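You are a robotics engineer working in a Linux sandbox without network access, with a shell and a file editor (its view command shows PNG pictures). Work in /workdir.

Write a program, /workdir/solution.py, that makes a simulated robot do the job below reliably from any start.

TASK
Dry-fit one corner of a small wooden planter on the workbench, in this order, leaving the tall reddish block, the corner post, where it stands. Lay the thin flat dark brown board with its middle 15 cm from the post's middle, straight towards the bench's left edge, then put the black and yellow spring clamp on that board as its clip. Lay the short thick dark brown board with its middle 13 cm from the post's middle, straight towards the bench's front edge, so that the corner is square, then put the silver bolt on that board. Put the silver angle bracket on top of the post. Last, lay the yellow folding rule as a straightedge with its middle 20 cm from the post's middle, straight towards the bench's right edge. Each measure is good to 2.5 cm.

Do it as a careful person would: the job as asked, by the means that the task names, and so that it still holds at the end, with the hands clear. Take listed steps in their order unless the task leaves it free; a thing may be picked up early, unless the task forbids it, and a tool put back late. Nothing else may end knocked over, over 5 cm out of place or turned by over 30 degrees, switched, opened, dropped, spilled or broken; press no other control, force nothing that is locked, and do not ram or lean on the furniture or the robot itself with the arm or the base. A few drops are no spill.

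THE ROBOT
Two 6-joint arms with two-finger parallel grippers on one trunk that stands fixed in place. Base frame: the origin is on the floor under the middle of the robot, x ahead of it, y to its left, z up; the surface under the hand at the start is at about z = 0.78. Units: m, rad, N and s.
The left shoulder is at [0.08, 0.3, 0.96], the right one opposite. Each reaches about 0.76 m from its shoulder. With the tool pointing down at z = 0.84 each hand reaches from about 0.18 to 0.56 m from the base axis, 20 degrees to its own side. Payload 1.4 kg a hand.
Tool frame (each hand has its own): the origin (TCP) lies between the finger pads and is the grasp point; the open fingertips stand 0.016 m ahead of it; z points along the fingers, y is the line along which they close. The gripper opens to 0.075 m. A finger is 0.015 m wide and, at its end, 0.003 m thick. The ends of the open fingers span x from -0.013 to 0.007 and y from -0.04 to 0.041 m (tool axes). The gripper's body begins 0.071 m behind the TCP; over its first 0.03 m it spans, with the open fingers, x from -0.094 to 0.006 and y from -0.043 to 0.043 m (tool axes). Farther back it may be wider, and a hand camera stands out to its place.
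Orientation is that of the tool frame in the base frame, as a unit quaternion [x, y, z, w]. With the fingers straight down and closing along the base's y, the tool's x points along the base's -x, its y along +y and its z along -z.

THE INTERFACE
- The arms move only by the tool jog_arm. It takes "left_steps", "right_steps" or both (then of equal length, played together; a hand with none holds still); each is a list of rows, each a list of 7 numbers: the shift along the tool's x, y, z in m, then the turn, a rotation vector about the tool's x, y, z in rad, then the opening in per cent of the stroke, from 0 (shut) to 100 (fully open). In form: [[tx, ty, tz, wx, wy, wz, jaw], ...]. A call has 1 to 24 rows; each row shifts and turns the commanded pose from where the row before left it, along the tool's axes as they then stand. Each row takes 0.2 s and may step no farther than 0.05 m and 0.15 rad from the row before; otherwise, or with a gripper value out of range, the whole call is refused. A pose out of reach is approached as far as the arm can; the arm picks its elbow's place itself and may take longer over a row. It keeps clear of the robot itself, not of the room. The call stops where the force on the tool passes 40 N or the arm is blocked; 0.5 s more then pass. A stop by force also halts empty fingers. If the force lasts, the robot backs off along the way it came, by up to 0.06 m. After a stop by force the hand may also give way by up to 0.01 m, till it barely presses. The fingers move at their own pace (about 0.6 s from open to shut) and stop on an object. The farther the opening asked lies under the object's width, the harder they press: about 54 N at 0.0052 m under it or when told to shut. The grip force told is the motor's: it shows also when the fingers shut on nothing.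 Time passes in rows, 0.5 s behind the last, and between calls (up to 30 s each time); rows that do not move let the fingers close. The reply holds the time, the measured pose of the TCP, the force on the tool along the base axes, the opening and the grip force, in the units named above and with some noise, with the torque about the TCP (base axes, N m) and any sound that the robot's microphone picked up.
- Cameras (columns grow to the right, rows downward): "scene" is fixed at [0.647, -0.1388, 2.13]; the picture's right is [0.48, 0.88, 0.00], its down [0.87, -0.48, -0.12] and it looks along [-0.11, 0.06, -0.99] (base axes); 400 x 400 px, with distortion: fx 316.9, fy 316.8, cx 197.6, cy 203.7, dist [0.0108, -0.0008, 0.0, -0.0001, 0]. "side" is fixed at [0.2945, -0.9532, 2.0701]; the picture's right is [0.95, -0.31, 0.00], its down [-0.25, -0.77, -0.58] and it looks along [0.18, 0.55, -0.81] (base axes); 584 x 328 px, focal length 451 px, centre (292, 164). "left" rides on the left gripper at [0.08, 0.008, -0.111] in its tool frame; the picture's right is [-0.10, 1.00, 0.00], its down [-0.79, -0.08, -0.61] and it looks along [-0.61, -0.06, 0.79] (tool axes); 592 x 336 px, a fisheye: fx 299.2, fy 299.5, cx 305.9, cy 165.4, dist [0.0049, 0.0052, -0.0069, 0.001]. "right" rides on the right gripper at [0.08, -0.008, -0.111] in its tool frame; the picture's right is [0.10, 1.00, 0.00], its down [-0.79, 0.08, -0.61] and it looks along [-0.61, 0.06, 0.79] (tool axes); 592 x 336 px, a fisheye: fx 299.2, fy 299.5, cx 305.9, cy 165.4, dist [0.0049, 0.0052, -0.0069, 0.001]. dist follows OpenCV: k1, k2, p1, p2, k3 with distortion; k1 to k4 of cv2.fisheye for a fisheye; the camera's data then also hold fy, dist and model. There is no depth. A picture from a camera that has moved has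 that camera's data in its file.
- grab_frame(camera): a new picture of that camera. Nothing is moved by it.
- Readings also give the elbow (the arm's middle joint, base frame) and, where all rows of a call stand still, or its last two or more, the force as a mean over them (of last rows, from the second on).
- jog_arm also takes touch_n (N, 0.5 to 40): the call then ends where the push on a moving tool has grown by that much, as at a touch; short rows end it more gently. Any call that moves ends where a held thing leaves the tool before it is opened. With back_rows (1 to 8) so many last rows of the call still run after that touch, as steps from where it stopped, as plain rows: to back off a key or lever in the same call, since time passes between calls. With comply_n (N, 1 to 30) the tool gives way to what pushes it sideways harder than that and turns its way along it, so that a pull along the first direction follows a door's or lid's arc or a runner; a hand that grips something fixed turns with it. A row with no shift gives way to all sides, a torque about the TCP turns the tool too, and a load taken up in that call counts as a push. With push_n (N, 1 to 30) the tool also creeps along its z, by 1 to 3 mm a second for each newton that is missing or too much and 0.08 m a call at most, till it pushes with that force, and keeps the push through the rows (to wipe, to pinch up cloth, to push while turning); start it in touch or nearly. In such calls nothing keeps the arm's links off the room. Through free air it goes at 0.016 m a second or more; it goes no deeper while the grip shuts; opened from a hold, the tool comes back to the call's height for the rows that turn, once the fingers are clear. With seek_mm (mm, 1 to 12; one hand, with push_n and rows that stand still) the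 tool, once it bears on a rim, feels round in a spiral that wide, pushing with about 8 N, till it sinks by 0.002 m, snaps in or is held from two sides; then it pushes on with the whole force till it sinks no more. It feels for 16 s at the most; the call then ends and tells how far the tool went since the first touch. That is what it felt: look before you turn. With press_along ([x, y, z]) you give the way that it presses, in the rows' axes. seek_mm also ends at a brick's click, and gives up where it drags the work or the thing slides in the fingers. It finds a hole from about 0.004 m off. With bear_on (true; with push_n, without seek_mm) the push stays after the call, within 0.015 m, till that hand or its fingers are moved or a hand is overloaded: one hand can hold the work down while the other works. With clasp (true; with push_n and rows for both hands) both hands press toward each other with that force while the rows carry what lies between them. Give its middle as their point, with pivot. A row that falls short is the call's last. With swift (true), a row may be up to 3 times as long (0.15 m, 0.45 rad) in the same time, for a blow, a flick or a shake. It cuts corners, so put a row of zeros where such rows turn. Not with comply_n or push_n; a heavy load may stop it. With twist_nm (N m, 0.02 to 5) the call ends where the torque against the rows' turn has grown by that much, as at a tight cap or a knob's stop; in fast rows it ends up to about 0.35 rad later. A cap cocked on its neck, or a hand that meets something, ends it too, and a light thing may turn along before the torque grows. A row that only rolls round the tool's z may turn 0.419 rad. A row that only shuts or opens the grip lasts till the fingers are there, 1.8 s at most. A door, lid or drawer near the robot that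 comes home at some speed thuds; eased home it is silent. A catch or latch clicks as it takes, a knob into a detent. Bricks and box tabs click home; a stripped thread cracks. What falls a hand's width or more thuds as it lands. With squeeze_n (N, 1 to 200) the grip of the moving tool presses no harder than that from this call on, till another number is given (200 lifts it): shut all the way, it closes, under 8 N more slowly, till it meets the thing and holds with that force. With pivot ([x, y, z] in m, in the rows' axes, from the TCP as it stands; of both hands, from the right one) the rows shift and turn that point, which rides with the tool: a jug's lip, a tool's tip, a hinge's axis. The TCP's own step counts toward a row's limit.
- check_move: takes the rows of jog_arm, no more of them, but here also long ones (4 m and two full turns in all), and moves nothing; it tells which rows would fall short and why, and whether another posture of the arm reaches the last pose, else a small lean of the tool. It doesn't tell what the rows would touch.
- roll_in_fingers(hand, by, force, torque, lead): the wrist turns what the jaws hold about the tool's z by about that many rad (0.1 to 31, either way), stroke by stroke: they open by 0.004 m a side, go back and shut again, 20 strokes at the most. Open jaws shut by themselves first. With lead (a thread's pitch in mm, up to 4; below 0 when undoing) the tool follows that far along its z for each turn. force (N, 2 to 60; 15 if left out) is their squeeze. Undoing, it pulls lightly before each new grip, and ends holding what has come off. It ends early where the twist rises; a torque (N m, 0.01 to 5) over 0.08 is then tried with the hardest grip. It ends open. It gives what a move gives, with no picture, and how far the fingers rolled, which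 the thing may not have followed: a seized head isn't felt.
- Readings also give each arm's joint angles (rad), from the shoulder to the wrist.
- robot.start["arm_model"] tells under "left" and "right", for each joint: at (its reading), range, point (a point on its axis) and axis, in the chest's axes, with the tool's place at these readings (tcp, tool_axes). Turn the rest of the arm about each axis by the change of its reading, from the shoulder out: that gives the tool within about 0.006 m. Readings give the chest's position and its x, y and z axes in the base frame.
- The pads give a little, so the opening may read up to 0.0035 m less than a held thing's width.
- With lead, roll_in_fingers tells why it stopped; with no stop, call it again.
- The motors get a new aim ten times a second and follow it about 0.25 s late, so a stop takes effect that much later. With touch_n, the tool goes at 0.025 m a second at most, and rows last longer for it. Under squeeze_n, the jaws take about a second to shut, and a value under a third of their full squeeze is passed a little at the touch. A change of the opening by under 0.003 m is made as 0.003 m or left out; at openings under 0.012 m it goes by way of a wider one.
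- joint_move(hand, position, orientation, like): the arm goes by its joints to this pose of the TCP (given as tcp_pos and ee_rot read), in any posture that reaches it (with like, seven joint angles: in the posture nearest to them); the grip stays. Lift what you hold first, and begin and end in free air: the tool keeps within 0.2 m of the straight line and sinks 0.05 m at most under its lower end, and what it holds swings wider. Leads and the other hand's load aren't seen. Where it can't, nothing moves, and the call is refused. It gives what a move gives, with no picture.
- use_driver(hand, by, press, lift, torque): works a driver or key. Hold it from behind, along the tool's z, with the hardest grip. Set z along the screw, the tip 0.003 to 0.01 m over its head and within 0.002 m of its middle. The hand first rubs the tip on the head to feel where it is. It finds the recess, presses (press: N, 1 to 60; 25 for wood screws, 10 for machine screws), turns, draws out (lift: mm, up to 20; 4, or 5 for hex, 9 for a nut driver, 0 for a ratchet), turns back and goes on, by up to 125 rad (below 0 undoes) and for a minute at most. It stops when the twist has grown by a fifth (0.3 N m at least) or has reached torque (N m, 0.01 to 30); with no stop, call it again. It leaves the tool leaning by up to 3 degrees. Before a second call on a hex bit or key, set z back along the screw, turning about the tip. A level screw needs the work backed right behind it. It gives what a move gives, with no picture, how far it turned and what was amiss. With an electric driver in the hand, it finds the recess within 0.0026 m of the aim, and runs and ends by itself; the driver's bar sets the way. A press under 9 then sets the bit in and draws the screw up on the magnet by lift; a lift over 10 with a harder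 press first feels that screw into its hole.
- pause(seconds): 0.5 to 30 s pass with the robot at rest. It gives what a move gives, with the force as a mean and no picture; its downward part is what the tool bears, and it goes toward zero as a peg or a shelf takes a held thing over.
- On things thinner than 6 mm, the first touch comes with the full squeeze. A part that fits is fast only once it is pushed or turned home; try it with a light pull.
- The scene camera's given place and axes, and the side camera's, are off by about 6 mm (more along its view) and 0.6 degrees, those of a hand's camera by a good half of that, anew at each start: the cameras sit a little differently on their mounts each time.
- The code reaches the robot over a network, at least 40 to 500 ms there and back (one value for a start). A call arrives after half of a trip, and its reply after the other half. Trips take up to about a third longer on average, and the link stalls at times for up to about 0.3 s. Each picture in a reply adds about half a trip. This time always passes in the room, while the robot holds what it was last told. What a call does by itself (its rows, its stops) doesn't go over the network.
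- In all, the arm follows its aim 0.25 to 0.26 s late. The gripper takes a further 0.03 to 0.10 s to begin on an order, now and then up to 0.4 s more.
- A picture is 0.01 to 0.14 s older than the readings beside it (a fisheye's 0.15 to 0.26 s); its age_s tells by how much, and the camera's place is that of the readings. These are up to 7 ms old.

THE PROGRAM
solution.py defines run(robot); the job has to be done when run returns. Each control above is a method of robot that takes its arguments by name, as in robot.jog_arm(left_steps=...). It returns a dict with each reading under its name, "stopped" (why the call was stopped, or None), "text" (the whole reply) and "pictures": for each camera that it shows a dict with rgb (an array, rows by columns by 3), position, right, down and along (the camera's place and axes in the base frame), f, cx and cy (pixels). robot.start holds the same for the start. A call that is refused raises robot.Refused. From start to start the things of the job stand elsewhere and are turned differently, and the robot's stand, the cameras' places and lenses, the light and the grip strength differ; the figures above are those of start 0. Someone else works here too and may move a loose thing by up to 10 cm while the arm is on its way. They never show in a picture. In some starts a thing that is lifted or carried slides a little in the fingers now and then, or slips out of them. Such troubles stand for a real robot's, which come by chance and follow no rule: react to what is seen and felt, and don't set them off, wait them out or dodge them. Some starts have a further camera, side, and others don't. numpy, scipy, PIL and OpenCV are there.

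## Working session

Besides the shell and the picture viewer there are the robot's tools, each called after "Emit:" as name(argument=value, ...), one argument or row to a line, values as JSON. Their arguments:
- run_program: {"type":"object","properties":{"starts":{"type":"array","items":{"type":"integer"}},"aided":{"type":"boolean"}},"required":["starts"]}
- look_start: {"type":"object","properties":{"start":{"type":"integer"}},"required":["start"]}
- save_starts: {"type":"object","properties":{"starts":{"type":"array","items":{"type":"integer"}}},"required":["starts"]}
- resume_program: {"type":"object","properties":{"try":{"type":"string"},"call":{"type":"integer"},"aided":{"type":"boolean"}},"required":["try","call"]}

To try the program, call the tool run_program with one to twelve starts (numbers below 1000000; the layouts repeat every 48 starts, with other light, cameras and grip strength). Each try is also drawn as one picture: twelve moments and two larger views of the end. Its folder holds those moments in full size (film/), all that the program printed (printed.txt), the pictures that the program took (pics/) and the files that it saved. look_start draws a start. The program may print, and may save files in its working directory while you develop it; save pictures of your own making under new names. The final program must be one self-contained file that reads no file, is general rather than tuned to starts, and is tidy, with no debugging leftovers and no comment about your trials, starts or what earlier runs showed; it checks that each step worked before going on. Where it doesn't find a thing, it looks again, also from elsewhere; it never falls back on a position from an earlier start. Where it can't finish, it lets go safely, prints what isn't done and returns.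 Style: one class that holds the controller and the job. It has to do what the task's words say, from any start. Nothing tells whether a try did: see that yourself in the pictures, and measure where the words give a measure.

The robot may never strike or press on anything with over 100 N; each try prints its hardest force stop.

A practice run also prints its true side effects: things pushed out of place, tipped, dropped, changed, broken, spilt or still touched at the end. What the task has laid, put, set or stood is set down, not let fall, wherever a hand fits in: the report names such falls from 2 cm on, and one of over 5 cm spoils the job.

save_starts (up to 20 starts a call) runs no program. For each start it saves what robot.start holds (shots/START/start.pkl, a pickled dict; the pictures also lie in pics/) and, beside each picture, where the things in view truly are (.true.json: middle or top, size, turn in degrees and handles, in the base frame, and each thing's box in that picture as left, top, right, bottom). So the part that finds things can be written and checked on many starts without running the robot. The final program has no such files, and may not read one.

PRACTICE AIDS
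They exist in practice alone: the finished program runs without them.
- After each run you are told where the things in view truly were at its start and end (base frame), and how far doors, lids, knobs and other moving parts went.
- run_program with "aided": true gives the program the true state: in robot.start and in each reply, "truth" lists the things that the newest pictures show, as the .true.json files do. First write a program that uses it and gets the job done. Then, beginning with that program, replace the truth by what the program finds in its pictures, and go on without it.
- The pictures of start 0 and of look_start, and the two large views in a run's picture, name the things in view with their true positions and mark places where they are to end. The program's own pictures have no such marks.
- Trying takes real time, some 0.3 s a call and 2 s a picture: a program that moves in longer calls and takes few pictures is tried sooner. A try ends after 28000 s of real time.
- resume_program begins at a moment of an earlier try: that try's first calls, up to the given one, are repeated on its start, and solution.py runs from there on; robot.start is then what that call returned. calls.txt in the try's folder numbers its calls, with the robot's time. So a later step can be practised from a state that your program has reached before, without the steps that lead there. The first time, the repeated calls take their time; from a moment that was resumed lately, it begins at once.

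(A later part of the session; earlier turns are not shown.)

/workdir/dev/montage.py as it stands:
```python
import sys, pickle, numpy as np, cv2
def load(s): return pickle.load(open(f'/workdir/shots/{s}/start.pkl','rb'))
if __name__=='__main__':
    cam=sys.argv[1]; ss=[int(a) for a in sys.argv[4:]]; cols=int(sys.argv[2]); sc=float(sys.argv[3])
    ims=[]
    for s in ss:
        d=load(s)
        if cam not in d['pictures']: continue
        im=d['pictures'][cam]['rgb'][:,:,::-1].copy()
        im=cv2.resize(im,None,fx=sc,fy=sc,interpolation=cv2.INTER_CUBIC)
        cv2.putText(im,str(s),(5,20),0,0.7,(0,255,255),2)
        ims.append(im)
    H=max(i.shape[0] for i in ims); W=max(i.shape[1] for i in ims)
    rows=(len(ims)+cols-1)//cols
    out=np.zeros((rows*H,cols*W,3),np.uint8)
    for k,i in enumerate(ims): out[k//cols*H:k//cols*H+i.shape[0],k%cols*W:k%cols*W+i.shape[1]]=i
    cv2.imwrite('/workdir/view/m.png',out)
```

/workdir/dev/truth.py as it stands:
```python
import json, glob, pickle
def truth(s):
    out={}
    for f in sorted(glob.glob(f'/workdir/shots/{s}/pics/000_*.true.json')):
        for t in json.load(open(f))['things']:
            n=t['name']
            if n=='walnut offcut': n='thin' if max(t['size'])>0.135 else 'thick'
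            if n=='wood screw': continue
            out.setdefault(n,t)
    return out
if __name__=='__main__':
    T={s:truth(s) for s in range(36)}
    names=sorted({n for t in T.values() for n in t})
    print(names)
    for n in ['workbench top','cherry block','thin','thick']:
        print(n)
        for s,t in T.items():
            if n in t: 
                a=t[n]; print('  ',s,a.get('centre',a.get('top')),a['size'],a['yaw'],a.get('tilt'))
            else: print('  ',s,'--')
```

```bash
cd /workdir; cat > dev/t2.py <<'EOF'
from truth import *
T={s:truth(s) for s in range(36)}
for s,t in T.items():
    l=f'{s:2d} '
    for n in ['spring clamp','bolt','angle bracket','folding rule','peg holder']:
        if n in t:
            a=t[n]; l+='| %.3f %6.3f %.3f %4d t%-2d'%(*a['centre'],a['yaw'],a['tilt'])
        else: l+='|'+' '*28
    print(l)
for n in ['spring clamp','bolt','angle bracket','folding rule','peg holder','clamp holder','pencil']:
    print(n,{tuple(t[n]['size']) for t in T.values() if n in t})
print([t['clamp holder'] for t in T.values() if 'clamp holder' in t][:2])
import pickle
for s in range(36):
    d=pickle.load(open(f'/workdir/shots/{s}/start.pkl','rb'))
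    p=d['pictures']['scene']
    print(s,list(d['pictures']),p['position'],p['along'],p['f'],p['rgb'].shape,d['left_tcp_pos'],d['pictures']['left']['f'], d['chest position'])
EOF
cd dev; python3 t2.py
```

```text
 0 | 0.471  0.199 0.792  -90 t2 | 0.540 -0.382 0.789  147 t0 | 0.620 -0.084 0.810 -123 t0 | 0.464 -0.403 0.797  -90 t0 | 0.650  0.371 0.826  -85 t0 
 1 | 0.578  0.250 0.792   75 t2 | 0.550 -0.218 0.789    0 t0 | 0.534 -0.026 0.810  173 t0 | 0.420 -0.306 0.797  -90 t0 | 0.650  0.465 0.826  -85 t0 
 2 | 0.591  0.184 0.792  -72 t2 | 0.633 -0.333 0.789  -85 t0 | 0.526 -0.181 0.810  105 t0 | 0.432 -0.333 0.797  -90 t0 | 0.650  0.382 0.826  -85 t0 
 3 | 0.512  0.174 0.792  127 t2 | 0.562 -0.298 0.789 -111 t0 | 0.658 -0.177 0.810 -103 t0 | 0.395 -0.266 0.797  -90 t0 | 0.650  0.444 0.826  -85 t0 
 4 | 0.544  0.236 0.792  137 t2 | 0.636 -0.267 0.789   -5 t0 | 0.565 -0.076 0.810   34 t0 | 0.549 -0.336 0.797  -90 t0 | 0.700  0.508 0.826  -85 t0 
 5 | 0.445  0.191 0.792 -154 t2 | 0.613 -0.407 0.789   19 t0 | 0.603 -0.115 0.810  -94 t0 | 0.351 -0.353 0.797  -90 t0 | 0.688  0.370 0.826  -85 t0 
 6 | 0.512  0.268 0.792  126 t2 | 0.708 -0.145 0.789    9 t0 | 0.693 -0.229 0.810   88 t0 | 0.582 -0.354 0.797  -90 t0 | 0.737  0.420 0.826  -85 t0 
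 7 | 0.384  0.187 0.792   65 t2 | 0.454 -0.408 0.789  165 t0 | 0.521 -0.240 0.810   83 t0 | 0.390 -0.438 0.797  -90 t0 | 0.650  0.319 0.826  -85 t0 
 8 | 0.570  0.013 0.792  -48 t2 | 0.590 -0.245 0.789  -48 t0 | 0.743 -0.242 0.810  -43 t0 | 0.431 -0.373 0.797  -90 t0 | 0.700  0.342 0.826  -85 t0 
 9 | 0.662  0.234 0.792    8 t2 | 0.690 -0.290 0.789 -103 t0 | 0.715 -0.096 0.810  -64 t0 | 0.474 -0.436 0.797  -90 t0 | 0.733  0.370 0.826  -85 t0 
10 | 0.514  0.155 0.792  -43 t2 | 0.567 -0.312 0.789  126 t0 | 0.507 -0.224 0.810  -83 t0 | 0.438 -0.355 0.797  -90 t0 | 0.600  0.331 0.826  -85 t0 
11 | 0.473  0.004 0.792   15 t2 | 0.457 -0.430 0.789  179 t0 | 0.495 -0.243 0.810   55 t0 | 0.288 -0.378 0.797  -90 t0 | 0.600  0.296 0.826  -85 t0 
12 | 0.551  0.191 0.792  115 t2 | 0.638 -0.373 0.789 -170 t0 | 0.546 -0.192 0.810   -8 t0 | 0.370 -0.273 0.797  -90 t0 | 0.700  0.390 0.826  -85 t0 
13 | 0.589  0.175 0.792 -138 t2 | 0.461 -0.325 0.789  165 t0 | 0.567 -0.193 0.810  -50 t0 | 0.358 -0.304 0.797  -90 t0 | 0.650  0.382 0.826  -85 t0 
14 | 0.576  0.036 0.792  176 t2 | 0.571 -0.468 0.789  -52 t0 | 0.673 -0.313 0.810  162 t0 | 0.427 -0.318 0.797  -90 t0 | 0.700  0.303 0.826  -85 t0 
15 | 0.494  0.268 0.792 -116 t2 | 0.565 -0.154 0.789  165 t0 | 0.554 -0.087 0.810   -2 t0 | 0.391 -0.363 0.797  -90 t0 | 0.650  0.451 0.826  -85 t0 
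16 | 0.457  0.296 0.792  170 t2 | 0.598 -0.320 0.789 -151 t0 | 0.577 -0.087 0.810  167 t0 | 0.407 -0.298 0.797  -90 t0 | 0.600  0.422 0.826  -85 t0 
17 | 0.409  0.212 0.792 -113 t2 | 0.464 -0.328 0.789 -144 t0 | 0.539 -0.056 0.810    0 t0 | 0.515 -0.303 0.797  -90 t0 | 0.600  0.391 0.826  -85 t0 
18 | 0.527  0.154 0.792   98 t2 | 0.539 -0.386 0.789   81 t0 | 0.686 -0.155 0.810  140 t0 | 0.501 -0.343 0.797  -90 t0 | 0.696  0.420 0.826  -85 t0 
19 | 0.538  0.154 0.792 -172 t2 | 0.472 -0.340 0.789 -168 t0 | 0.636 -0.203 0.810  -92 t0 | 0.338 -0.368 0.797  -90 t0 | 0.600  0.368 0.826  -85 t0 
20 | 0.572  0.123 0.792 -112 t2 | 0.455 -0.158 0.789  104 t0 | 0.538 -0.191 0.810 -126 t0 | 0.378 -0.355 0.797  -90 t0 | 0.650  0.407 0.826  -85 t0 
21 | 0.555  0.208 0.792   37 t2 | 0.632 -0.350 0.789  -45 t0 | 0.594 -0.101 0.810   42 t0 | 0.404 -0.374 0.797  -90 t0 | 0.650  0.393 0.826  -85 t0 
22 | 0.545  0.196 0.792   -3 t2 | 0.553 -0.212 0.789  -81 t0 | 0.471 -0.143 0.810  170 t0 | 0.268 -0.407 0.797  -90 t0 | 0.600  0.390 0.826  -85 t0 
23 | 0.515  0.129 0.792    3 t2 | 0.565 -0.292 0.789   10 t0 | 0.550 -0.155 0.810  137 t0 | 0.449 -0.346 0.797  -90 t0 | 0.650  0.401 0.826  -85 t0 
24 | 0.613  0.281 0.792   78 t2 | 0.658 -0.267 0.789 -167 t0 | 0.553 -0.173 0.810  -20 t0 | 0.468 -0.240 0.797  -90 t0 | 0.693  0.470 0.826  -85 t0 
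25 | 0.448  0.360 0.792  -85 t2 | 0.668 -0.186 0.789 -128 t0 | 0.573 -0.066 0.810  -89 t0 | 0.412 -0.284 0.797  -90 t0 | 0.650  0.462 0.826  -85 t0 
26 | 0.480  0.215 0.792  118 t2 | 0.575 -0.362 0.789  -35 t0 | 0.658 -0.141 0.810  151 t0 | 0.498 -0.354 0.797  -90 t0 | 0.650  0.377 0.826  -85 t0 
27 | 0.586  0.201 0.792  110 t2 | 0.618 -0.376 0.789  -85 t0 | 0.652 -0.115 0.810   43 t0 | 0.439 -0.392 0.797  -90 t0 | 0.700  0.371 0.826  -85 t0 
28 | 0.560  0.087 0.792  124 t2 | 0.551 -0.472 0.789 -115 t0 | 0.534 -0.235 0.810  134 t0 | 0.474 -0.374 0.797  -90 t0 | 0.650  0.328 0.826  -85 t0 
29 | 0.321  0.224 0.793  -30 t2 | 0.431 -0.303 0.789  -96 t0 | 0.537 -0.203 0.810 -165 t0 | 0.278 -0.364 0.797  -90 t0 | 0.600  0.368 0.826  -85 t0 
30 | 0.492  0.228 0.792  -96 t2 | 0.533 -0.356 0.789  -94 t0 | 0.515 -0.168 0.810    8 t0 | 0.319 -0.385 0.797  -90 t0 | 0.600  0.335 0.826  -85 t0 
31 | 0.529  0.152 0.792   83 t2 | 0.458 -0.286 0.789 -147 t0 | 0.663 -0.225 0.810  -89 t0 | 0.402 -0.360 0.797  -90 t0 | 0.691  0.420 0.826  -85 t0 
32 | 0.548  0.185 0.792  110 t2 | 0.579 -0.291 0.789   86 t0 | 0.612 -0.205 0.810    2 t0 | 0.362 -0.304 0.797  -90 t0 | 0.700  0.418 0.826  -85 t0 
33 | 0.565  0.367 0.792  -19 t2 | 0.655 -0.344 0.789    5 t0 | 0.570 -0.023 0.810   85 t0 | 0.585 -0.340 0.797  -90 t0 | 0.700  0.451 0.826  -85 t0 
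34 | 0.510  0.105 0.792  -32 t2 | 0.478 -0.362 0.789  132 t0 | 0.633 -0.272 0.810  125 t0 | 0.320 -0.362 0.797  -90 t0 | 0.650  0.359 0.826  -85 t0 
35 | 0.575  0.213 0.792   16 t2 | 0.528 -0.336 0.789  -86 t0 | 0.551 -0.132 0.810  -52 t0 | 0.328 -0.353 0.797  -90 t0 | 0.650  0.371 0.826  -85 t0 
spring clamp {(0.152, 0.043, 0.023)}
bolt {(0.058, 0.02, 0.017)}
angle bracket {(0.06, 0.04, 0.06)}
folding rule {(0.235, 0.017, 0.034)}
peg holder {(0.17, 0.07, 0.092)}
clamp holder {(0.085, 0.2, 0.091)}
pencil {(0.172, 0.008, 0.008)}
[{'name': 'clamp holder', 'centre': [0.75, 0.524, 0.825], 'size': [0.085, 0.2, 0.091], 'yaw': -84.0, 'tilt': 0, 'foot_top_z': [0.78, 0.871], 'box': [445, 317, 475, 343]}, {'name': 'clamp holder', 'centre': [0.7, 0.536, 0.825], 'size': [0.085, 0.2, 0.091], 'yaw': -84.0, 'tilt': 0, 'foot_top_z': [0.78, 0.871], 'box': [456, 225, 529, 351]}]
0 ['scene', 'right', 'left', 'side'] [ 0.647  -0.1388  2.13  ] [-0.1053  0.0578 -0.9928] 316.9 (400, 400, 3) [0.3968, 0.3007, 0.8854] 299.2 [-0.0, -0.0001, 0.9598]
1 ['scene', 'right', 'left', 'side'] [ 0.4938 -0.1405  2.1422] [ 0.0491  0.1293 -0.9904] 349.8 (400, 400, 3) [0.3973, 0.3009, 0.885] 299.2 [-0.0, 0.0001, 0.9599]
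2 ['scene', 'right', 'left', 'side'] [0.2704 0.0484 2.0723] [ 0.1892  0.0715 -0.9793] 303.8 (400, 400, 3) [0.3994, 0.3008, 0.8863] 299.2 [-0.0, -0.0, 0.9601]
3 ['scene', 'right', 'left', 'side'] [0.1234 0.0939 2.0865] [ 0.2816  0.0313 -0.959 ] 347.9 (400, 400, 3) [0.399, 0.3008, 0.8856] 299.2 [0.0, 0.0001, 0.9601]
4 ['scene', 'right', 'left', 'side'] [ 0.2492 -0.155   2.0721] [ 0.2206  0.1194 -0.968 ] 293.3 (400, 400, 3) [0.3973, 0.3032, 0.8846] 299.2 [0.0001, -0.0001, 0.96]
5 ['scene', 'right', 'left', 'side'] [ 0.6573 -0.2279  2.1264] [-0.1069  0.0791 -0.9911] 315.5 (400, 400, 3) [0.3964, 0.301, 0.8858] 299.2 [0.0001, 0.0002, 0.9597]
6 ['scene', 'right', 'left', 'side'] [ 0.6825 -0.3305  2.0909] [-0.1155  0.1794 -0.977 ] 316.6 (400, 400, 3) [0.3934, 0.3001, 0.8897] 299.2 [-0.0002, 0.0001, 0.9601]
7 ['scene', 'right', 'left', 'side'] [ 0.7968 -0.3475  2.0621] [-0.2475  0.1153 -0.962 ] 301.6 (400, 400, 3) [0.3947, 0.2977, 0.8914] 299.2 [-0.0002, -0.0, 0.9598]
8 ['scene', 'right', 'left', 'side'] [ 0.7017 -0.1914  2.1182] [-0.0524  0.1076 -0.9928] 289.5 (400, 400, 3) [0.3962, 0.3019, 0.889] 299.2 [0.0001, 0.0, 0.96]
9 ['scene', 'right', 'left', 'side'] [ 0.5089 -0.1765  2.1097] [ 0.107   0.1046 -0.9887] 314.8 (400, 400, 3) [0.3972, 0.2996, 0.8852] 299.2 [0.0001, -0.0, 0.96]
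10 ['scene', 'right', 'left', 'side'] [0.3665 0.2041 2.1549] [ 0.0429 -0.0907 -0.995 ] 296.4 (400, 400, 3) [0.3977, 0.2982, 0.886] 299.2 [0.0002, -0.0001, 0.9601]
11 ['scene', 'right', 'left', 'side'] [0.7449 0.4157 2.08  ] [-0.1781 -0.3186 -0.931 ] 360.0 (400, 400, 3) [0.3929, 0.3008, 0.891] 299.2 [-0.0, -0.0, 0.96]
12 ['scene', 'right', 'left', 'side'] [0.7374 0.2307 2.1607] [-0.0862 -0.1528 -0.9845] 362.0 (400, 400, 3) [0.3977, 0.2972, 0.8851] 299.2 [-0.0, -0.0, 0.9599]
13 ['scene', 'right', 'left', 'side'] [0.7317 0.0807 2.1575] [-0.1448  0.0141 -0.9894] 387.0 (400, 400, 3) [0.3988, 0.3017, 0.8853] 299.2 [-0.0, 0.0, 0.9601]
14 ['scene', 'right', 'left', 'side'] [ 0.8253 -0.2197  2.1186] [-0.188   0.0221 -0.9819] 272.3 (400, 400, 3) [0.3941, 0.2992, 0.8886] 299.2 [0.0, 0.0001, 0.9601]
15 ['scene', 'right', 'left', 'side'] [ 0.5897 -0.2807  2.0956] [ 0.0215  0.2278 -0.9735] 375.3 (400, 400, 3) [0.3966, 0.2988, 0.8853] 299.2 [0.0, 0.0001, 0.9601]
16 ['scene', 'right', 'left', 'side'] [ 0.162  -0.0969  2.0615] [ 0.2333  0.0902 -0.9682] 315.1 (400, 400, 3) [0.3969, 0.3015, 0.8854] 299.2 [-0.0002, -0.0001, 0.9599]
17 ['scene', 'right', 'left', 'side'] [8.5240e-01 1.2000e-03 2.1094e+00] [-0.2281  0.0437 -0.9727] 343.0 (400, 400, 3) [0.397, 0.301, 0.8859] 299.2 [-0.0, -0.0, 0.9601]
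18 ['scene', 'right', 'left', 'side'] [ 0.7975 -0.047   2.1172] [-0.1148  0.0176 -0.9932] 329.0 (400, 400, 3) [0.3973, 0.3009, 0.886] 299.2 [0.0001, 0.0001, 0.96]
19 ['scene', 'right', 'left', 'side'] [0.7469 0.3435 2.1199] [-0.2046 -0.2554 -0.9449] 332.9 (400, 400, 3) [0.3976, 0.3007, 0.8858] 299.2 [-0.0001, 0.0001, 0.96]
20 ['scene', 'right', 'left', 'side'] [ 0.1526 -0.0174  2.0555] [ 0.2303  0.0915 -0.9688] 313.0 (400, 400, 3) [0.3923, 0.2997, 0.8896] 299.2 [0.0001, 0.0, 0.9601]
21 ['scene', 'right', 'left', 'side'] [ 0.624  -0.279   2.1012] [-0.1069  0.1313 -0.9856] 315.4 (400, 400, 3) [0.3966, 0.2995, 0.886] 299.2 [-0.0, 0.0, 0.9599]
22 ['scene', 'right', 'left', 'side'] [ 0.4279 -0.3463  2.0337] [ 0.0876  0.2119 -0.9734] 361.7 (400, 400, 3) [0.3928, 0.2973, 0.8889] 299.2 [0.0, 0.0, 0.96]
23 ['scene', 'right', 'left', 'side'] [ 0.5797 -0.267   2.09  ] [-0.0749  0.2154 -0.9737] 323.8 (400, 400, 3) [0.3983, 0.3009, 0.8869] 299.2 [0.0001, -0.0, 0.9598]
24 ['scene', 'right', 'left', 'side'] [ 0.4895 -0.0878  2.1058] [ 0.1048  0.1706 -0.9797] 329.0 (400, 400, 3) [0.3974, 0.2994, 0.8857] 299.2 [-0.0, -0.0002, 0.9601]
25 ['scene', 'right', 'left', 'side'] [0.7774 0.5336 2.0599] [-0.1383 -0.3109 -0.9403] 377.4 (400, 400, 3) [0.3965, 0.3, 0.8864] 299.2 [0.0, 0.0, 0.96]
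26 ['scene', 'right', 'left', 'side'] [0.7242 0.3807 2.1231] [-0.1046 -0.2492 -0.9628] 386.9 (400, 400, 3) [0.3974, 0.2977, 0.8857] 299.2 [0.0, -0.0, 0.9602]
27 ['scene', 'right', 'left', 'side'] [0.3032 0.024  2.0999] [ 0.1798  0.0553 -0.9821] 313.0 (400, 400, 3) [0.3985, 0.3039, 0.8856] 299.2 [0.0001, 0.0001, 0.96]
28 ['scene', 'right', 'left', 'side'] [ 0.6867 -0.0062  2.1517] [-0.1738 -0.0203 -0.9846] 316.1 (400, 400, 3) [0.3955, 0.3022, 0.8879] 299.2 [0.0001, -0.0001, 0.96]
29 ['scene', 'right', 'left', 'side'] [0.3963 0.2067 2.1569] [ 0.0852 -0.0577 -0.9947] 326.5 (400, 400, 3) [0.3938, 0.3, 0.8901] 299.2 [-0.0001, -0.0, 0.9599]
30 ['scene', 'right', 'left', 'side'] [ 0.7456 -0.2759  2.0673] [-0.2225  0.1102 -0.9687] 314.5 (400, 400, 3) [0.3938, 0.2998, 0.89] 299.2 [0.0002, -0.0002, 0.9599]
31 ['scene', 'right', 'left', 'side'] [0.8644 0.4486 2.0748] [-0.2554 -0.3235 -0.9111] 331.1 (400, 400, 3) [0.3973, 0.2975, 0.8849] 299.2 [0.0, 0.0001, 0.9601]
32 ['scene', 'right', 'left', 'side'] [0.7455 0.0121 2.1487] [-0.0843  0.0848 -0.9928] 294.1 (400, 400, 3) [0.3984, 0.2991, 0.885] 299.2 [-0.0001, -0.0001, 0.9599]
33 ['scene', 'right', 'left', 'side'] [0.7996 0.1604 2.1356] [-0.2203 -0.1198 -0.968 ] 305.5 (400, 400, 3) [0.398, 0.2982, 0.8861] 299.2 [0.0, -0.0, 0.9598]
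34 ['scene', 'right', 'left', 'side'] [ 0.6349 -0.1949  2.1208] [-0.0273  0.1123 -0.9933] 285.6 (400, 400, 3) [0.3975, 0.3007, 0.8857] 299.2 [-0.0, 0.0001, 0.96]
35 ['scene', 'right', 'left', 'side'] [0.4821 0.1614 2.15  ] [ 0.0543 -0.1282 -0.9903] 266.0 (400, 400, 3) [0.3975, 0.3026, 0.8853] 299.2 [0.0002, 0.0001, 0.9599]
```

```bash
cd /workdir; python3 dev/montage.py left 3 1 0 1 2 3 4 5 6 9 12; cp view/m.png view/m1.png;  python3 dev/montage.py right 3 1 0 1 2 3 4 5 6 10 11
```

```text
(no output)
```

View /workdir/view/m1.png

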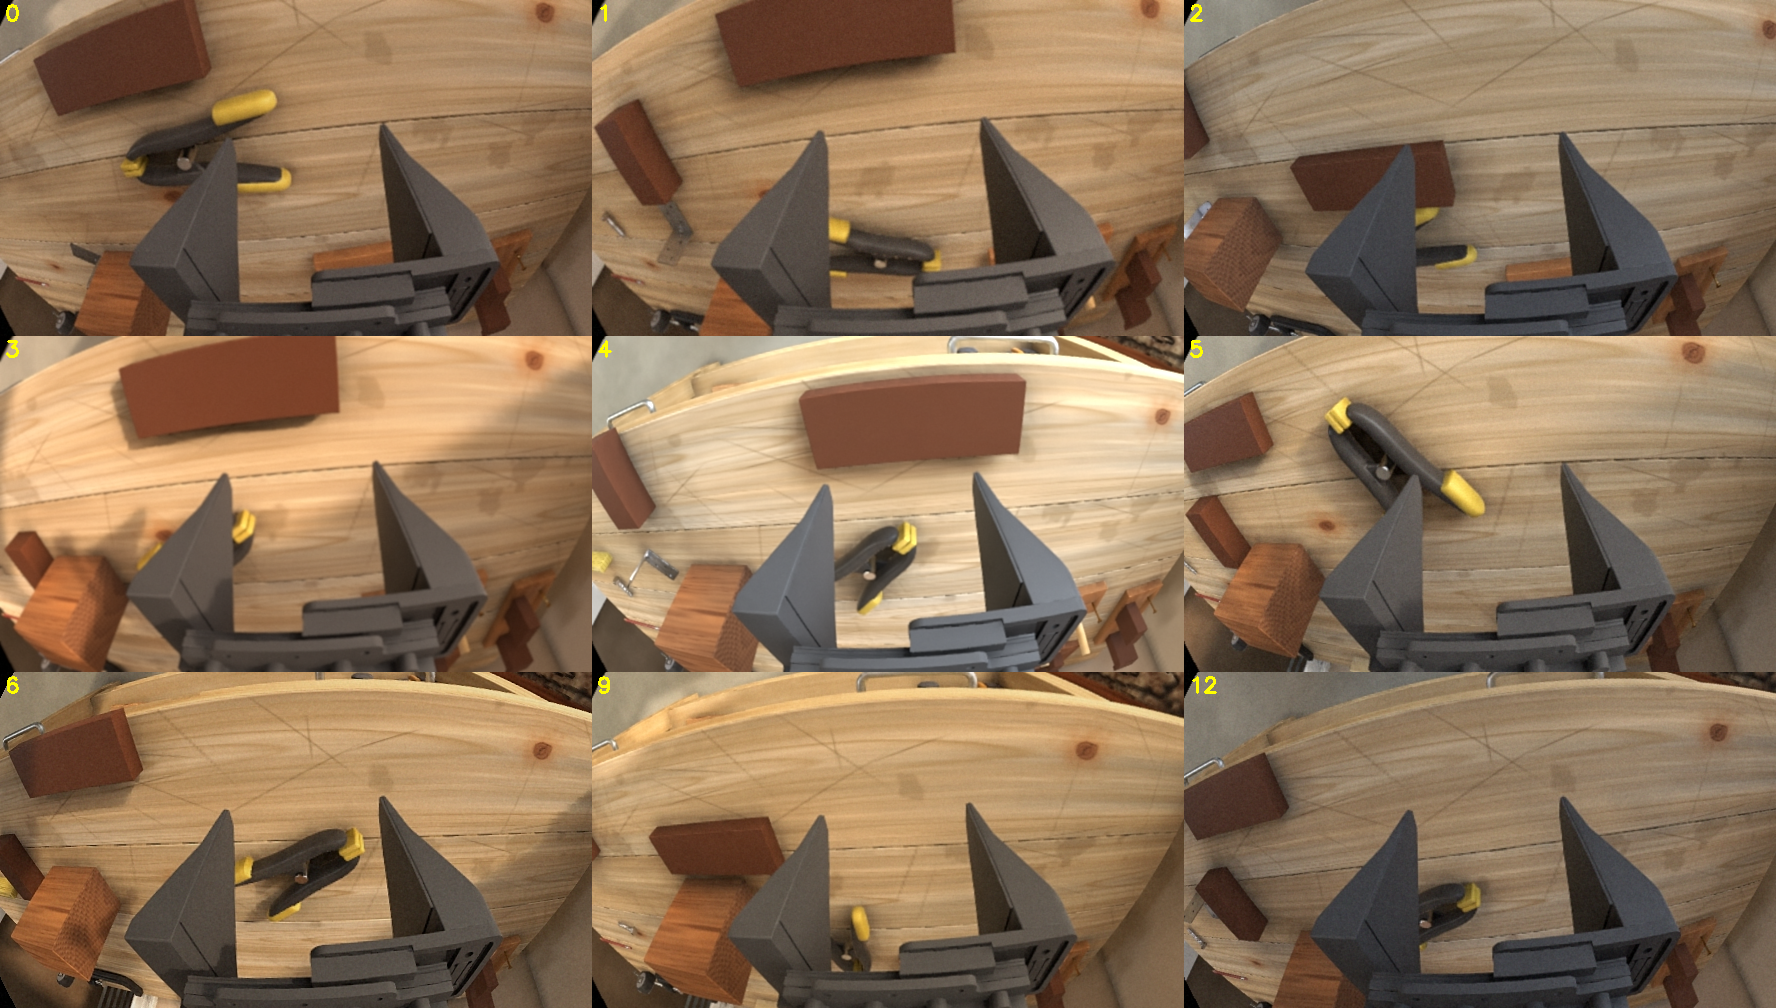

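View /workdir/view/m.png

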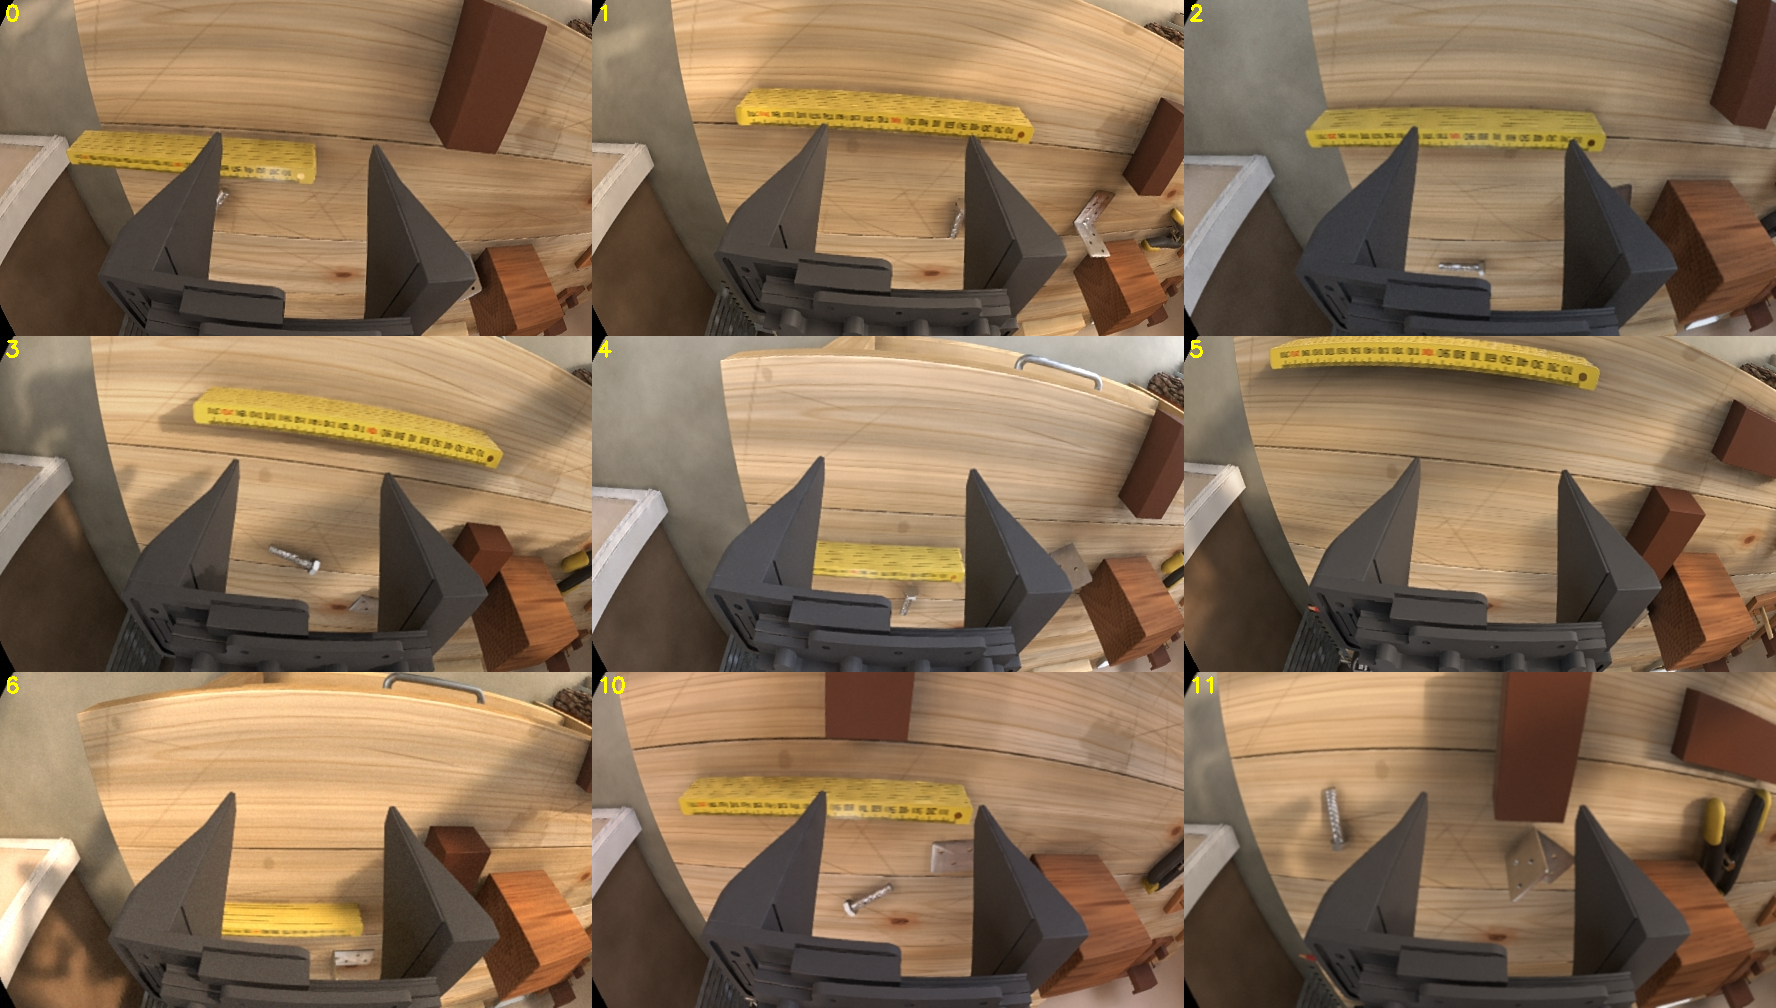

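```bash
cd /workdir; cat > dev/kin0.py <<'EOF'
import numpy as np, pickle
from scipy.spatial.transform import Rotation as Rot
np.set_printoptions(precision=4,suppress=True,linewidth=160)
for s in (0,6,11):
  d=pickle.load(open(f'/workdir/shots/{s}/start.pkl','rb'))
  for side in ('left','right'):
    m=d['arm_model'][side]
    idx=[0,1,3,4,5,6]
    P=np.array(m['point'])[idx]; A=np.array(m['axis'])[idx]; q=np.array(m['at'])[idx]
    tcp=np.array(m['tcp']); R=np.array(m['tool_axes']).T
    # bring to zero readings
    for j in range(6):
        r=Rot.from_rotvec(-q[j]*A[j]/np.linalg.norm(A[j])).as_matrix()
        for k in range(j+1,6):
            P[k]=P[j]+r@(P[k]-P[j]); A[k]=r@A[k]
        tcp=P[j]+r@(tcp-P[j]); R=r@R
    print(s,side); print(np.c_[P,A]); print(tcp); print(R.ravel())
EOF
python3 dev/kin0.py | head -60
```

```text
0 left
[[ 0.06    0.3    -0.0409  0.      0.     -1.    ]
 [ 0.08    0.2999 -0.     -0.0001  1.      0.    ]
 [ 0.08    0.2999  0.264  -0.0001  1.     -0.    ]
 [ 0.02    0.2999  0.509  -0.0001  1.      0.    ]
 [-0.0195  0.3     0.5831 -1.     -0.0001  0.0001]
 [ 0.02    0.2647  0.5831 -0.0001  1.      0.0001]]
[0.0641 0.1338 0.5831]
[ 1.      0.0002  0.0001  0.     -0.0001 -1.     -0.0002  1.     -0.0001]
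0 right
[[ 0.06   -0.3    -0.0409  0.      0.      1.    ]
 [ 0.08   -0.3     0.     -0.0001  1.      0.    ]
 [ 0.08   -0.3     0.264  -0.0001  1.     -0.    ]
 [ 0.0199 -0.3     0.509  -0.0001  1.     -0.    ]
 [-0.0196 -0.3001  0.5831  1.      0.0001  0.0001]
 [ 0.02   -0.2648  0.583  -0.0001  1.      0.    ]]
[ 0.0639 -0.1338  0.583 ]
[ 1.      0.0001 -0.0001  0.0001  0.      1.      0.0001 -1.      0.    ]
6 left
[[ 0.06    0.3    -0.0409  0.      0.     -1.    ]
 [ 0.08    0.3     0.     -0.      1.      0.    ]
 [ 0.08    0.3     0.264  -0.      1.     -0.    ]
 [ 0.02    0.3     0.509  -0.      1.      0.    ]
 [-0.0196  0.3001  0.583  -1.     -0.      0.0002]
 [ 0.02    0.2647  0.583  -0.0001  1.      0.0001]]
[0.0639 0.1337 0.5829]
[ 1.      0.0002  0.0001  0.0001 -0.     -1.     -0.0002  1.     -0.0001]
6 right
[[ 0.06   -0.3    -0.0409  0.      0.      1.    ]
 [ 0.08   -0.3     0.     -0.0001  1.      0.    ]
 [ 0.08   -0.3     0.264  -0.0001  1.      0.    ]
 [ 0.02   -0.3     0.5089 -0.0001  1.     -0.    ]
 [-0.0196 -0.3     0.5829  1.      0.0001  0.0001]
 [ 0.0199 -0.2647  0.583  -0.0001  1.      0.    ]]
[ 0.0639 -0.1336  0.583 ]
[ 1.      0.     -0.0001  0.0001  0.      1.      0.     -1.      0.    ]
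11 left
[[ 0.06    0.3    -0.0409  0.      0.     -1.    ]
 [ 0.08    0.2999  0.      0.0001  1.      0.    ]
 [ 0.08    0.3     0.264   0.0001  1.     -0.    ]
 [ 0.02    0.3     0.509   0.0001  1.     -0.    ]
 [-0.0195  0.3     0.583  -1.      0.0001 -0.0002]
 [ 0.02    0.2647  0.583   0.0001  1.     -0.    ]]
[0.064  0.1338 0.583 ]
[ 1.     -0.0002 -0.0001 -0.0001  0.0001 -1.      0.0002  1.      0.    ]
11 right
[[ 0.06   -0.3    -0.0409  0.      0.      1.    ]
 [ 0.08   -0.3     0.     -0.      1.      0.    ]
 [ 0.08   -0.3     0.264  -0.      1.      0.    ]
 [ 0.0201 -0.3     0.509  -0.      1.      0.    ]
 [-0.0194 -0.3001  0.583   1.      0.      0.    ]
 [ 0.02   -0.2647  0.5829 -0.      1.     -0.0001]]
[ 0.0641 -0.1337  0.5829]
[ 1.     -0.     -0.      0.0001 -0.      1.     -0.     -1.     -0.0001]
```

```bash
cd /workdir
cat > dev/kin.py <<'EOF'
import numpy as np
from scipy.spatial.transform import Rotation as Rot
JOINTS=[0,1,3,4,5,6]
class Arm:
    def __init__(s,side,start):
        m=start['arm_model'][side]; s.side=side
        P=np.array(m['point'])[JOINTS]; A=np.array(m['axis'])[JOINTS]; q=np.array(m['at'])[JOINTS]
        A/=np.linalg.norm(A,axis=1)[:,None]
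        tcp=np.array(m['tcp']); R=np.array(m['tool_axes']).T
        for j in range(6):
            r=Rot.from_rotvec(-q[j]*A[j]).as_matrix()
            P[j+1:]=P[j]+(P[j+1:]-P[j])@r.T; A[j+1:]=A[j+1:]@r.T
            tcp=P[j]+r@(tcp-P[j]); R=r@R
        c=np.array(start['chest position'])
        s.P=P+c; s.A=np.round(A); s.tcp=tcp+c; s.R=np.round(R); s.range=np.array(m['range'])[JOINTS]
    def fk(s,q,full=False):
        R=np.eye(3); t=np.zeros(3); pts=[];ax=[]
        for j in range(6):
            pts.append(R@s.P[j]+t); ax.append(R@s.A[j])
            r=Rot.from_rotvec(q[j]*s.A[j]).as_matrix()
            t=t+R@(s.P[j]-r@s.P[j]); R=R@r
        if full: return R@s.tcp+t,R@s.R,np.array(pts),np.array(ax)
        return R@s.tcp+t,R@s.R
    def ik(s,p,R):
        p=np.atleast_2d(p); R=R.reshape(-1,3,3); x=R[:,:,0]; z=R[:,:,2]
        sg=s.A[0,2]
        W=p-0.044*x-0.1662*z-[s.P[0,0],s.P[0,1],s.P[1,2]]
        az=np.arctan2(W[:,1],W[:,0]); r=np.hypot(W[:,0],W[:,1])-0.02
        zr=z[:,0]*np.cos(az)+z[:,1]*np.sin(az); zn=-z[:,0]*np.sin(az)+z[:,1]*np.cos(az)
        pitch=np.arctan2(zr,z[:,2])%(2*np.pi)
        r5=r-0.074*np.sin(pitch); h5=W[:,2]-0.074*np.cos(pitch)
        d=np.hypot(r5,h5); a,b=0.264,np.hypot(0.06,0.245); off=np.arctan2(0.06,0.245)
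        bend=np.arccos(np.clip((d*d-a*a-b*b)/(2*a*b),-1,1))
        q2=np.arctan2(r5,h5)-np.arctan2(b*np.sin(bend),a+b*np.cos(bend)); q3=bend+off
        q4=pitch-q2-q3
        q5=np.pi/2+sg*(-np.arcsin(np.clip(zn,-1,1)))
        a6=np.c_[np.cos(pitch)*np.cos(az),np.cos(pitch)*np.sin(az),-np.sin(pitch)]
        q6=sg*np.arctan2((np.cross(a6,x)*z).sum(1),(a6*x).sum(1))
        return np.c_[sg*az,q2,q3,q4,q5,q6],a+b-d
if __name__=='__main__':
    import pickle
    np.set_printoptions(precision=4,suppress=True,linewidth=160)
    d=pickle.load(open('/workdir/shots/0/start.pkl','rb'))
    for side in ('left','right'):
        A=Arm(side,d)
        for q in ([.3,.5,1.5,.7,1.2,.5],[-.3,.9,1.0,.2,1.9,-1.5]):
            p,R=A.fk(q); print(q,A.ik(p,R))
EOF
python3 dev/kin.py
```

```text
[0.3, 0.5, 1.5, 0.7, 1.2, 0.5] (array([[0.3   , 0.5002, 1.5   , 0.6998, 1.2   , 0.5   ]]), array([0.099]))
[-0.3, 0.9, 1.0, 0.2, 1.9, -1.5] (array([[-0.3001,  0.9003,  0.9996,  0.2   ,  1.8999, -1.5001]]), array([0.0368]))
[0.3, 0.5, 1.5, 0.7, 1.2, 0.5] (array([[0.2999, 0.5004, 1.4996, 0.7   , 1.2   , 0.4999]]), array([0.099]))
[-0.3, 0.9, 1.0, 0.2, 1.9, -1.5] (array([[-0.3001,  0.9008,  0.9989,  0.2003,  1.8999, -1.5   ]]), array([0.0367]))
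```

```bash
cd /workdir; (sed '/^if __name__/,$d' dev/kin.py; cat <<'EOF'
import pickle, time
def tool(yaw,tilt=0,lean=0):
    return (Rot.from_euler('z',yaw,degrees=True)*Rot.from_euler('y',-tilt,degrees=True)*Rot.from_euler('x',lean,degrees=True)).as_matrix()@np.diag([-1.,1,-1])
def run(robot):
    np.set_printoptions(precision=4,suppress=True,linewidth=160)
    arms={s:Arm(s,robot.start) for s in ('left','right')}
    st={'r':robot.start}; log=[]
    cmd={s:(np.array(robot.start[s+'_tcp_pos']),Rot.from_quat(robot.start[s+'_ee_rot']).as_matrix()) for s in arms}
    def goto(s,p,R,jaw=100):
        A=arms[s]; q0=A.ik(*cmd[s])[0][0]; q1,m=A.ik(np.array(p),R); q1=q1[0]
        if m[0]<0.002 or (q1<A.range[:,0]).any() or (q1>A.range[:,1]).any(): print('unreach',s,p,q1,m); return False
        n=2
        while True:
            P=[cmd[s]]+[A.fk(q0+(q1-q0)*k/n) for k in range(1,n+1)]
            rows=[np.r_[a[1].T@(b[0]-a[0]),Rot.from_matrix(a[1].T@b[1]).as_rotvec(),jaw] for a,b in zip(P,P[1:])]
            if all(np.linalg.norm(r[:3])<0.04 and np.linalg.norm(r[3:6])<0.14 for r in rows): break
            n+=1
        for i in range(0,n,24):
            t0=time.time()
            r=robot.jog_arm(**{s+'_steps':[list(map(float,x)) for x in rows[i:i+24]]})
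        cmd[s]=P[-1]; st['r']=r
        pm=np.array(r[s+'_tcp_pos']); Rm=Rot.from_quat(r[s+'_ee_rot']).as_matrix()
        print(s,'t',r['t'],'n',n,'err',pm-cmd[s][0],np.degrees(Rot.from_matrix(Rm@cmd[s][1].T).as_rotvec()).round(1),r[s+'_contact_force'],r['stopped'],list(r.get('pictures',{})),round(time.time()-t0,1))
        return True
    def snap(c):
        r=robot.grab_frame(camera=c); r['cmd']=dict(cmd); log.append(r); return r
    for s,sg in (('left',1),('right',-1)):
        goto(s,[0.38,0.3*sg,1.05],tool(0))
    print(st['r']['text'])
    for s,sg in (('left',1),('right',-1)):
        goto(s,[0.15,0.6*sg,1.05],tool(70*sg))
    r=snap('scene'); print(r['text'],list(r))
    if 'side' in robot.start['pictures']: snap('side')
    for s,sg in (('left',1),('right',-1)):
        for p,R in [([0.36,0.35*sg,1.05],tool(0)),([0.42,0.25*sg,1.05],tool(0,15)),([0.55,0.3*sg,1.02],tool(0,25)),([0.42,0.1*sg,1.05],tool(-25*sg,10)),([0.52,0.1*sg,1.02],tool(-25*sg,30)),
                    ([0.42,0.15*sg,1.0],tool(-90*sg)),([0.45,0.3*sg,0.98],tool(-90*sg)),([0.45,0.3*sg,0.98],tool(90*sg)),([0.4,0.25*sg,0.9],tool(90*sg)),([0.4,0.25*sg,0.9],tool(45*sg)),([0.4,0.25*sg,0.9],tool(0)),([0.4,0.25*sg,0.9],tool(-45*sg)),([0.4,0.25*sg,0.9],tool(-90*sg)),([0.4,0.25*sg,1.0],tool(0)),([0.64,0.25*sg,0.98],tool(0,45)),([0.3,0.15*sg,1.0],tool(0,-15))]:
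            if goto(s,p,R): snap(s)
        goto(s,[0.15,0.6*sg,1.05],tool(70*sg))
    pickle.dump((robot.start,log),open('log.pkl','wb'))
EOF
) > solution.py; cp solution.py dev/explore1.py
```

```text
(no output)
```

Emit:
run_program(
  starts=[0],
  aided=true,
)

```text
start 0: the program ran to its end; ended at 73 s after 50 calls; force stops 0; side effects: none; picture: runs/003_start0/film.png
truly, at the start (base frame, m): walnut offcut middle [0.35, 0.152, 0.79], turned -90.0 degrees; workbench top top [0.66, 0.11, 0.78], turned -90.0 degrees; spring clamp middle [0.471, 0.199, 0.792], turned -90.0 degrees; walnut offcut middle [0.368, -0.168, 0.8], turned 0.0 degrees; bolt middle [0.54, -0.382, 0.789], turned 147.0 degrees; angle bracket middle [0.62, -0.084, 0.81], turned -123.0 degrees; cherry block middle [0.643, 0.021, 0.845], turned -90.0 degrees; folding rule middle [0.464, -0.403, 0.797], turned -90.0 degrees; wood screw middle [0.656, 0.303, 0.809], turned -48.0 degrees; peg holder middle [0.65, 0.371, 0.826], turned -85.0 degrees; left bench drawer middle [0.525, 0.372, 0.645], slid to 0.0 (shut 0.0, open 0.36); wood screw middle [0.644, 0.439, 0.809], turned -85.0 degrees; right bench drawer middle [0.525, -0.153, 0.645], slid to 0.0 (shut 0.0, open 0.36); pencil middle [0.751, -0.43, 0.784], turned -90.0 degrees; wood screw middle [0.679, 0.587, 0.809], turned -47.0 degrees
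truly, at the end (base frame, m): walnut offcut middle [0.35, 0.152, 0.79], turned -90.0 degrees; workbench top top [0.66, 0.11, 0.78], turned -90.0 degrees; spring clamp middle [0.471, 0.199, 0.792], turned -90.0 degrees; walnut offcut middle [0.368, -0.168, 0.8], turned 0.0 degrees; bolt middle [0.54, -0.382, 0.789], turned 147.0 degrees; angle bracket middle [0.62, -0.084, 0.81], turned -123.0 degrees; cherry block middle [0.643, 0.021, 0.845], turned -90.0 degrees; folding rule middle [0.464, -0.403, 0.797], turned -90.0 degrees; wood screw middle [0.656, 0.303, 0.809], turned -48.0 degrees; peg holder middle [0.65, 0.371, 0.826], turned -85.0 degrees; wood screw middle [0.644, 0.439, 0.809], turned -85.0 degrees; pencil middle [0.751, -0.43, 0.784], turned -90.0 degrees; large c-clamp middle [0.914, -0.266, 0.793], turned 0.0 degrees; wood screw middle [0.907, 0.246, 0.787], turned 0.0 degrees; screw tray middle [0.91, 0.221, 0.79], turned -86.0 degrees; wood screw middle [0.913, 0.195, 0.787], turned 7.0 degrees
truly, parts that move: left bench drawer slides from 0 (shut) to 360 (open) mm: 0 at the start, 0 to 0 on the way, 0 at the end; right bench drawer slides from 0 (shut) to 360 (open) mm: 0 at the start, 0 to 0 on the way, 0 at the end
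1.1, -0.5, 0.3] None [] 2.1
left t 17.2 n 23 err [ 0.0007 -0.0015 -0.0034] [ 0.   0.5 -0.3] [4.7, 0.1, 0.8] None [] 3.7
left t 19.2 n 3 err [ 0.0017 -0.0009 -0.0004] [-0.2  0.3  0. ] [7.6, 0.0, 0.9] None [] 1.1
left t 21.8 n 6 err [-0.0005  0.0005  0.0021] [ 0.1 -0.2  0.5] [-5.8, 1.1, -2.1] None [] 1.4
left t 24.4 n 6 err [-0.0007  0.0009  0.0022] [-0.1 -0.5  0.6] [-1.3, 0.9, 0.8] None [] 1.5
left t 27.0 n 6 err [ 0.0012  0.0013 -0.0021] [0.  0.4 0.6] [4.6, -1.2, 0.2] None [] 1.4
left t 29.6 n 6 err [ 0.0005  0.0011 -0.0027] [0.2 0.8 0.4] [4.3, -1.4, 0.2] None [] 1.4
left t 33.6 n 12 err [ 0.0006 -0.0011  0.0013] [-0.2 -0.6 -0.5] [4.7, -2.2, 2.7] None [] 2.3
left t 36.5 n 7 err [-0.0028 -0.002   0.0026] [-0.4  0.3 -0.2] [-1.6, 0.3, 0.0] None [] 1.6
unreach left [0.3, 0.15, 1.0] [0.4316 0.4063 1.3303 1.6437 1.4623 0.4185] [0.0748]
unreach left [0.15, 0.6, 1.05] [-1.2723  0.3892  1.0733  1.6791  1.5708 -0.0506] [0.0441]
unreach right [0.36, -0.35, 1.05] [-0.1441  0.3439  1.1365  1.6611  1.5708 -0.1441] [0.051]
right t 38.8 n 5 err [ 0.0014 -0.0012 -0.006 ] [0.2 0.9 0.3] [-2.7, -1.2, -4.1] None [] 1.2
right t 41.0 n 4 err [-0.0046  0.0005  0.0037] [-0.2  0.6 -0.2] [-10.1, 0.3, -5.9] None [] 1.1
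unreach right [0.42, -0.1, 1.05] [0.5049 0.8664 0.2402 1.8609 1.5827 0.0675] [-0.0001]
right t 43.6 n 6 err [ 0.0018 -0.0011 -0.0057] [-0.3  0.7 -0.3] [-3.8, -1.2, -3.0] None [] 1.3
unreach right [0.42, -0.15, 1.0] [ 0.4945  0.5758  0.9993  1.5666  1.5708 -1.0763] [0.0367]
right t 47.0 n 10 err [ 0.0014  0.0021 -0.0028] [ 0.2  0.  -0.2] [8.6, 1.2, 2.0] None [] 1.8
right t 53.0 n 23 err [-0.0001  0.0015 -0.0026] [0.2 0.5 0.2] [-0.5, 0.1, -0.2] None [] 3.4
right t 55.1 n 3 err [ 0.0018  0.0005 -0.0027] [ 0.2  0.4 -0.1] [6.1, 0.6, 1.2] None [] 1.0
right t 57.8 n 6 err [ 0.0001 -0.0012  0.0016] [-0.1 -0.2 -0.5] [0.0, 0.0, -1.2] None [] 1.4
right t 60.4 n 6 err [ 0.0005 -0.0016  0.0015] [ 0.1 -0.3 -0.6] [1.7, 0.5, 0.1] None [] 1.4
right t 63.1 n 6 err [ 0.0018 -0.0005 -0.0032] [ 0.   0.3 -0.4] [7.6, 1.7, -0.2] None [] 1.5
right t 65.7 n 6 err [ 0.0007 -0.0001 -0.0025] [-0.2  0.3 -0.6] [4.0, 0.7, -0.7] None [] 1.4
right t 69.4 n 12 err [-0.0013  0.0003  0.0007] [ 0.1 -0.1  0.3] [-10.3, -0.6, -4.7] None [] 2.1
right t 72.2 n 7 err [-0.003   0.0019  0.0028] [0.5 0.2 0.1] [-11.7, -0.4, -3.6] None [] 1.5
unreach right [0.3, -0.15, 1.0] [0.4321 0.4066 1.3299 1.6438 1.4622 0.419 ] [0.0747]
unreach right [0.15, -0.6, 1.05] [-1.2722  0.3882  1.0746  1.6787  1.5708 -0.0504] [0.0443]
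```

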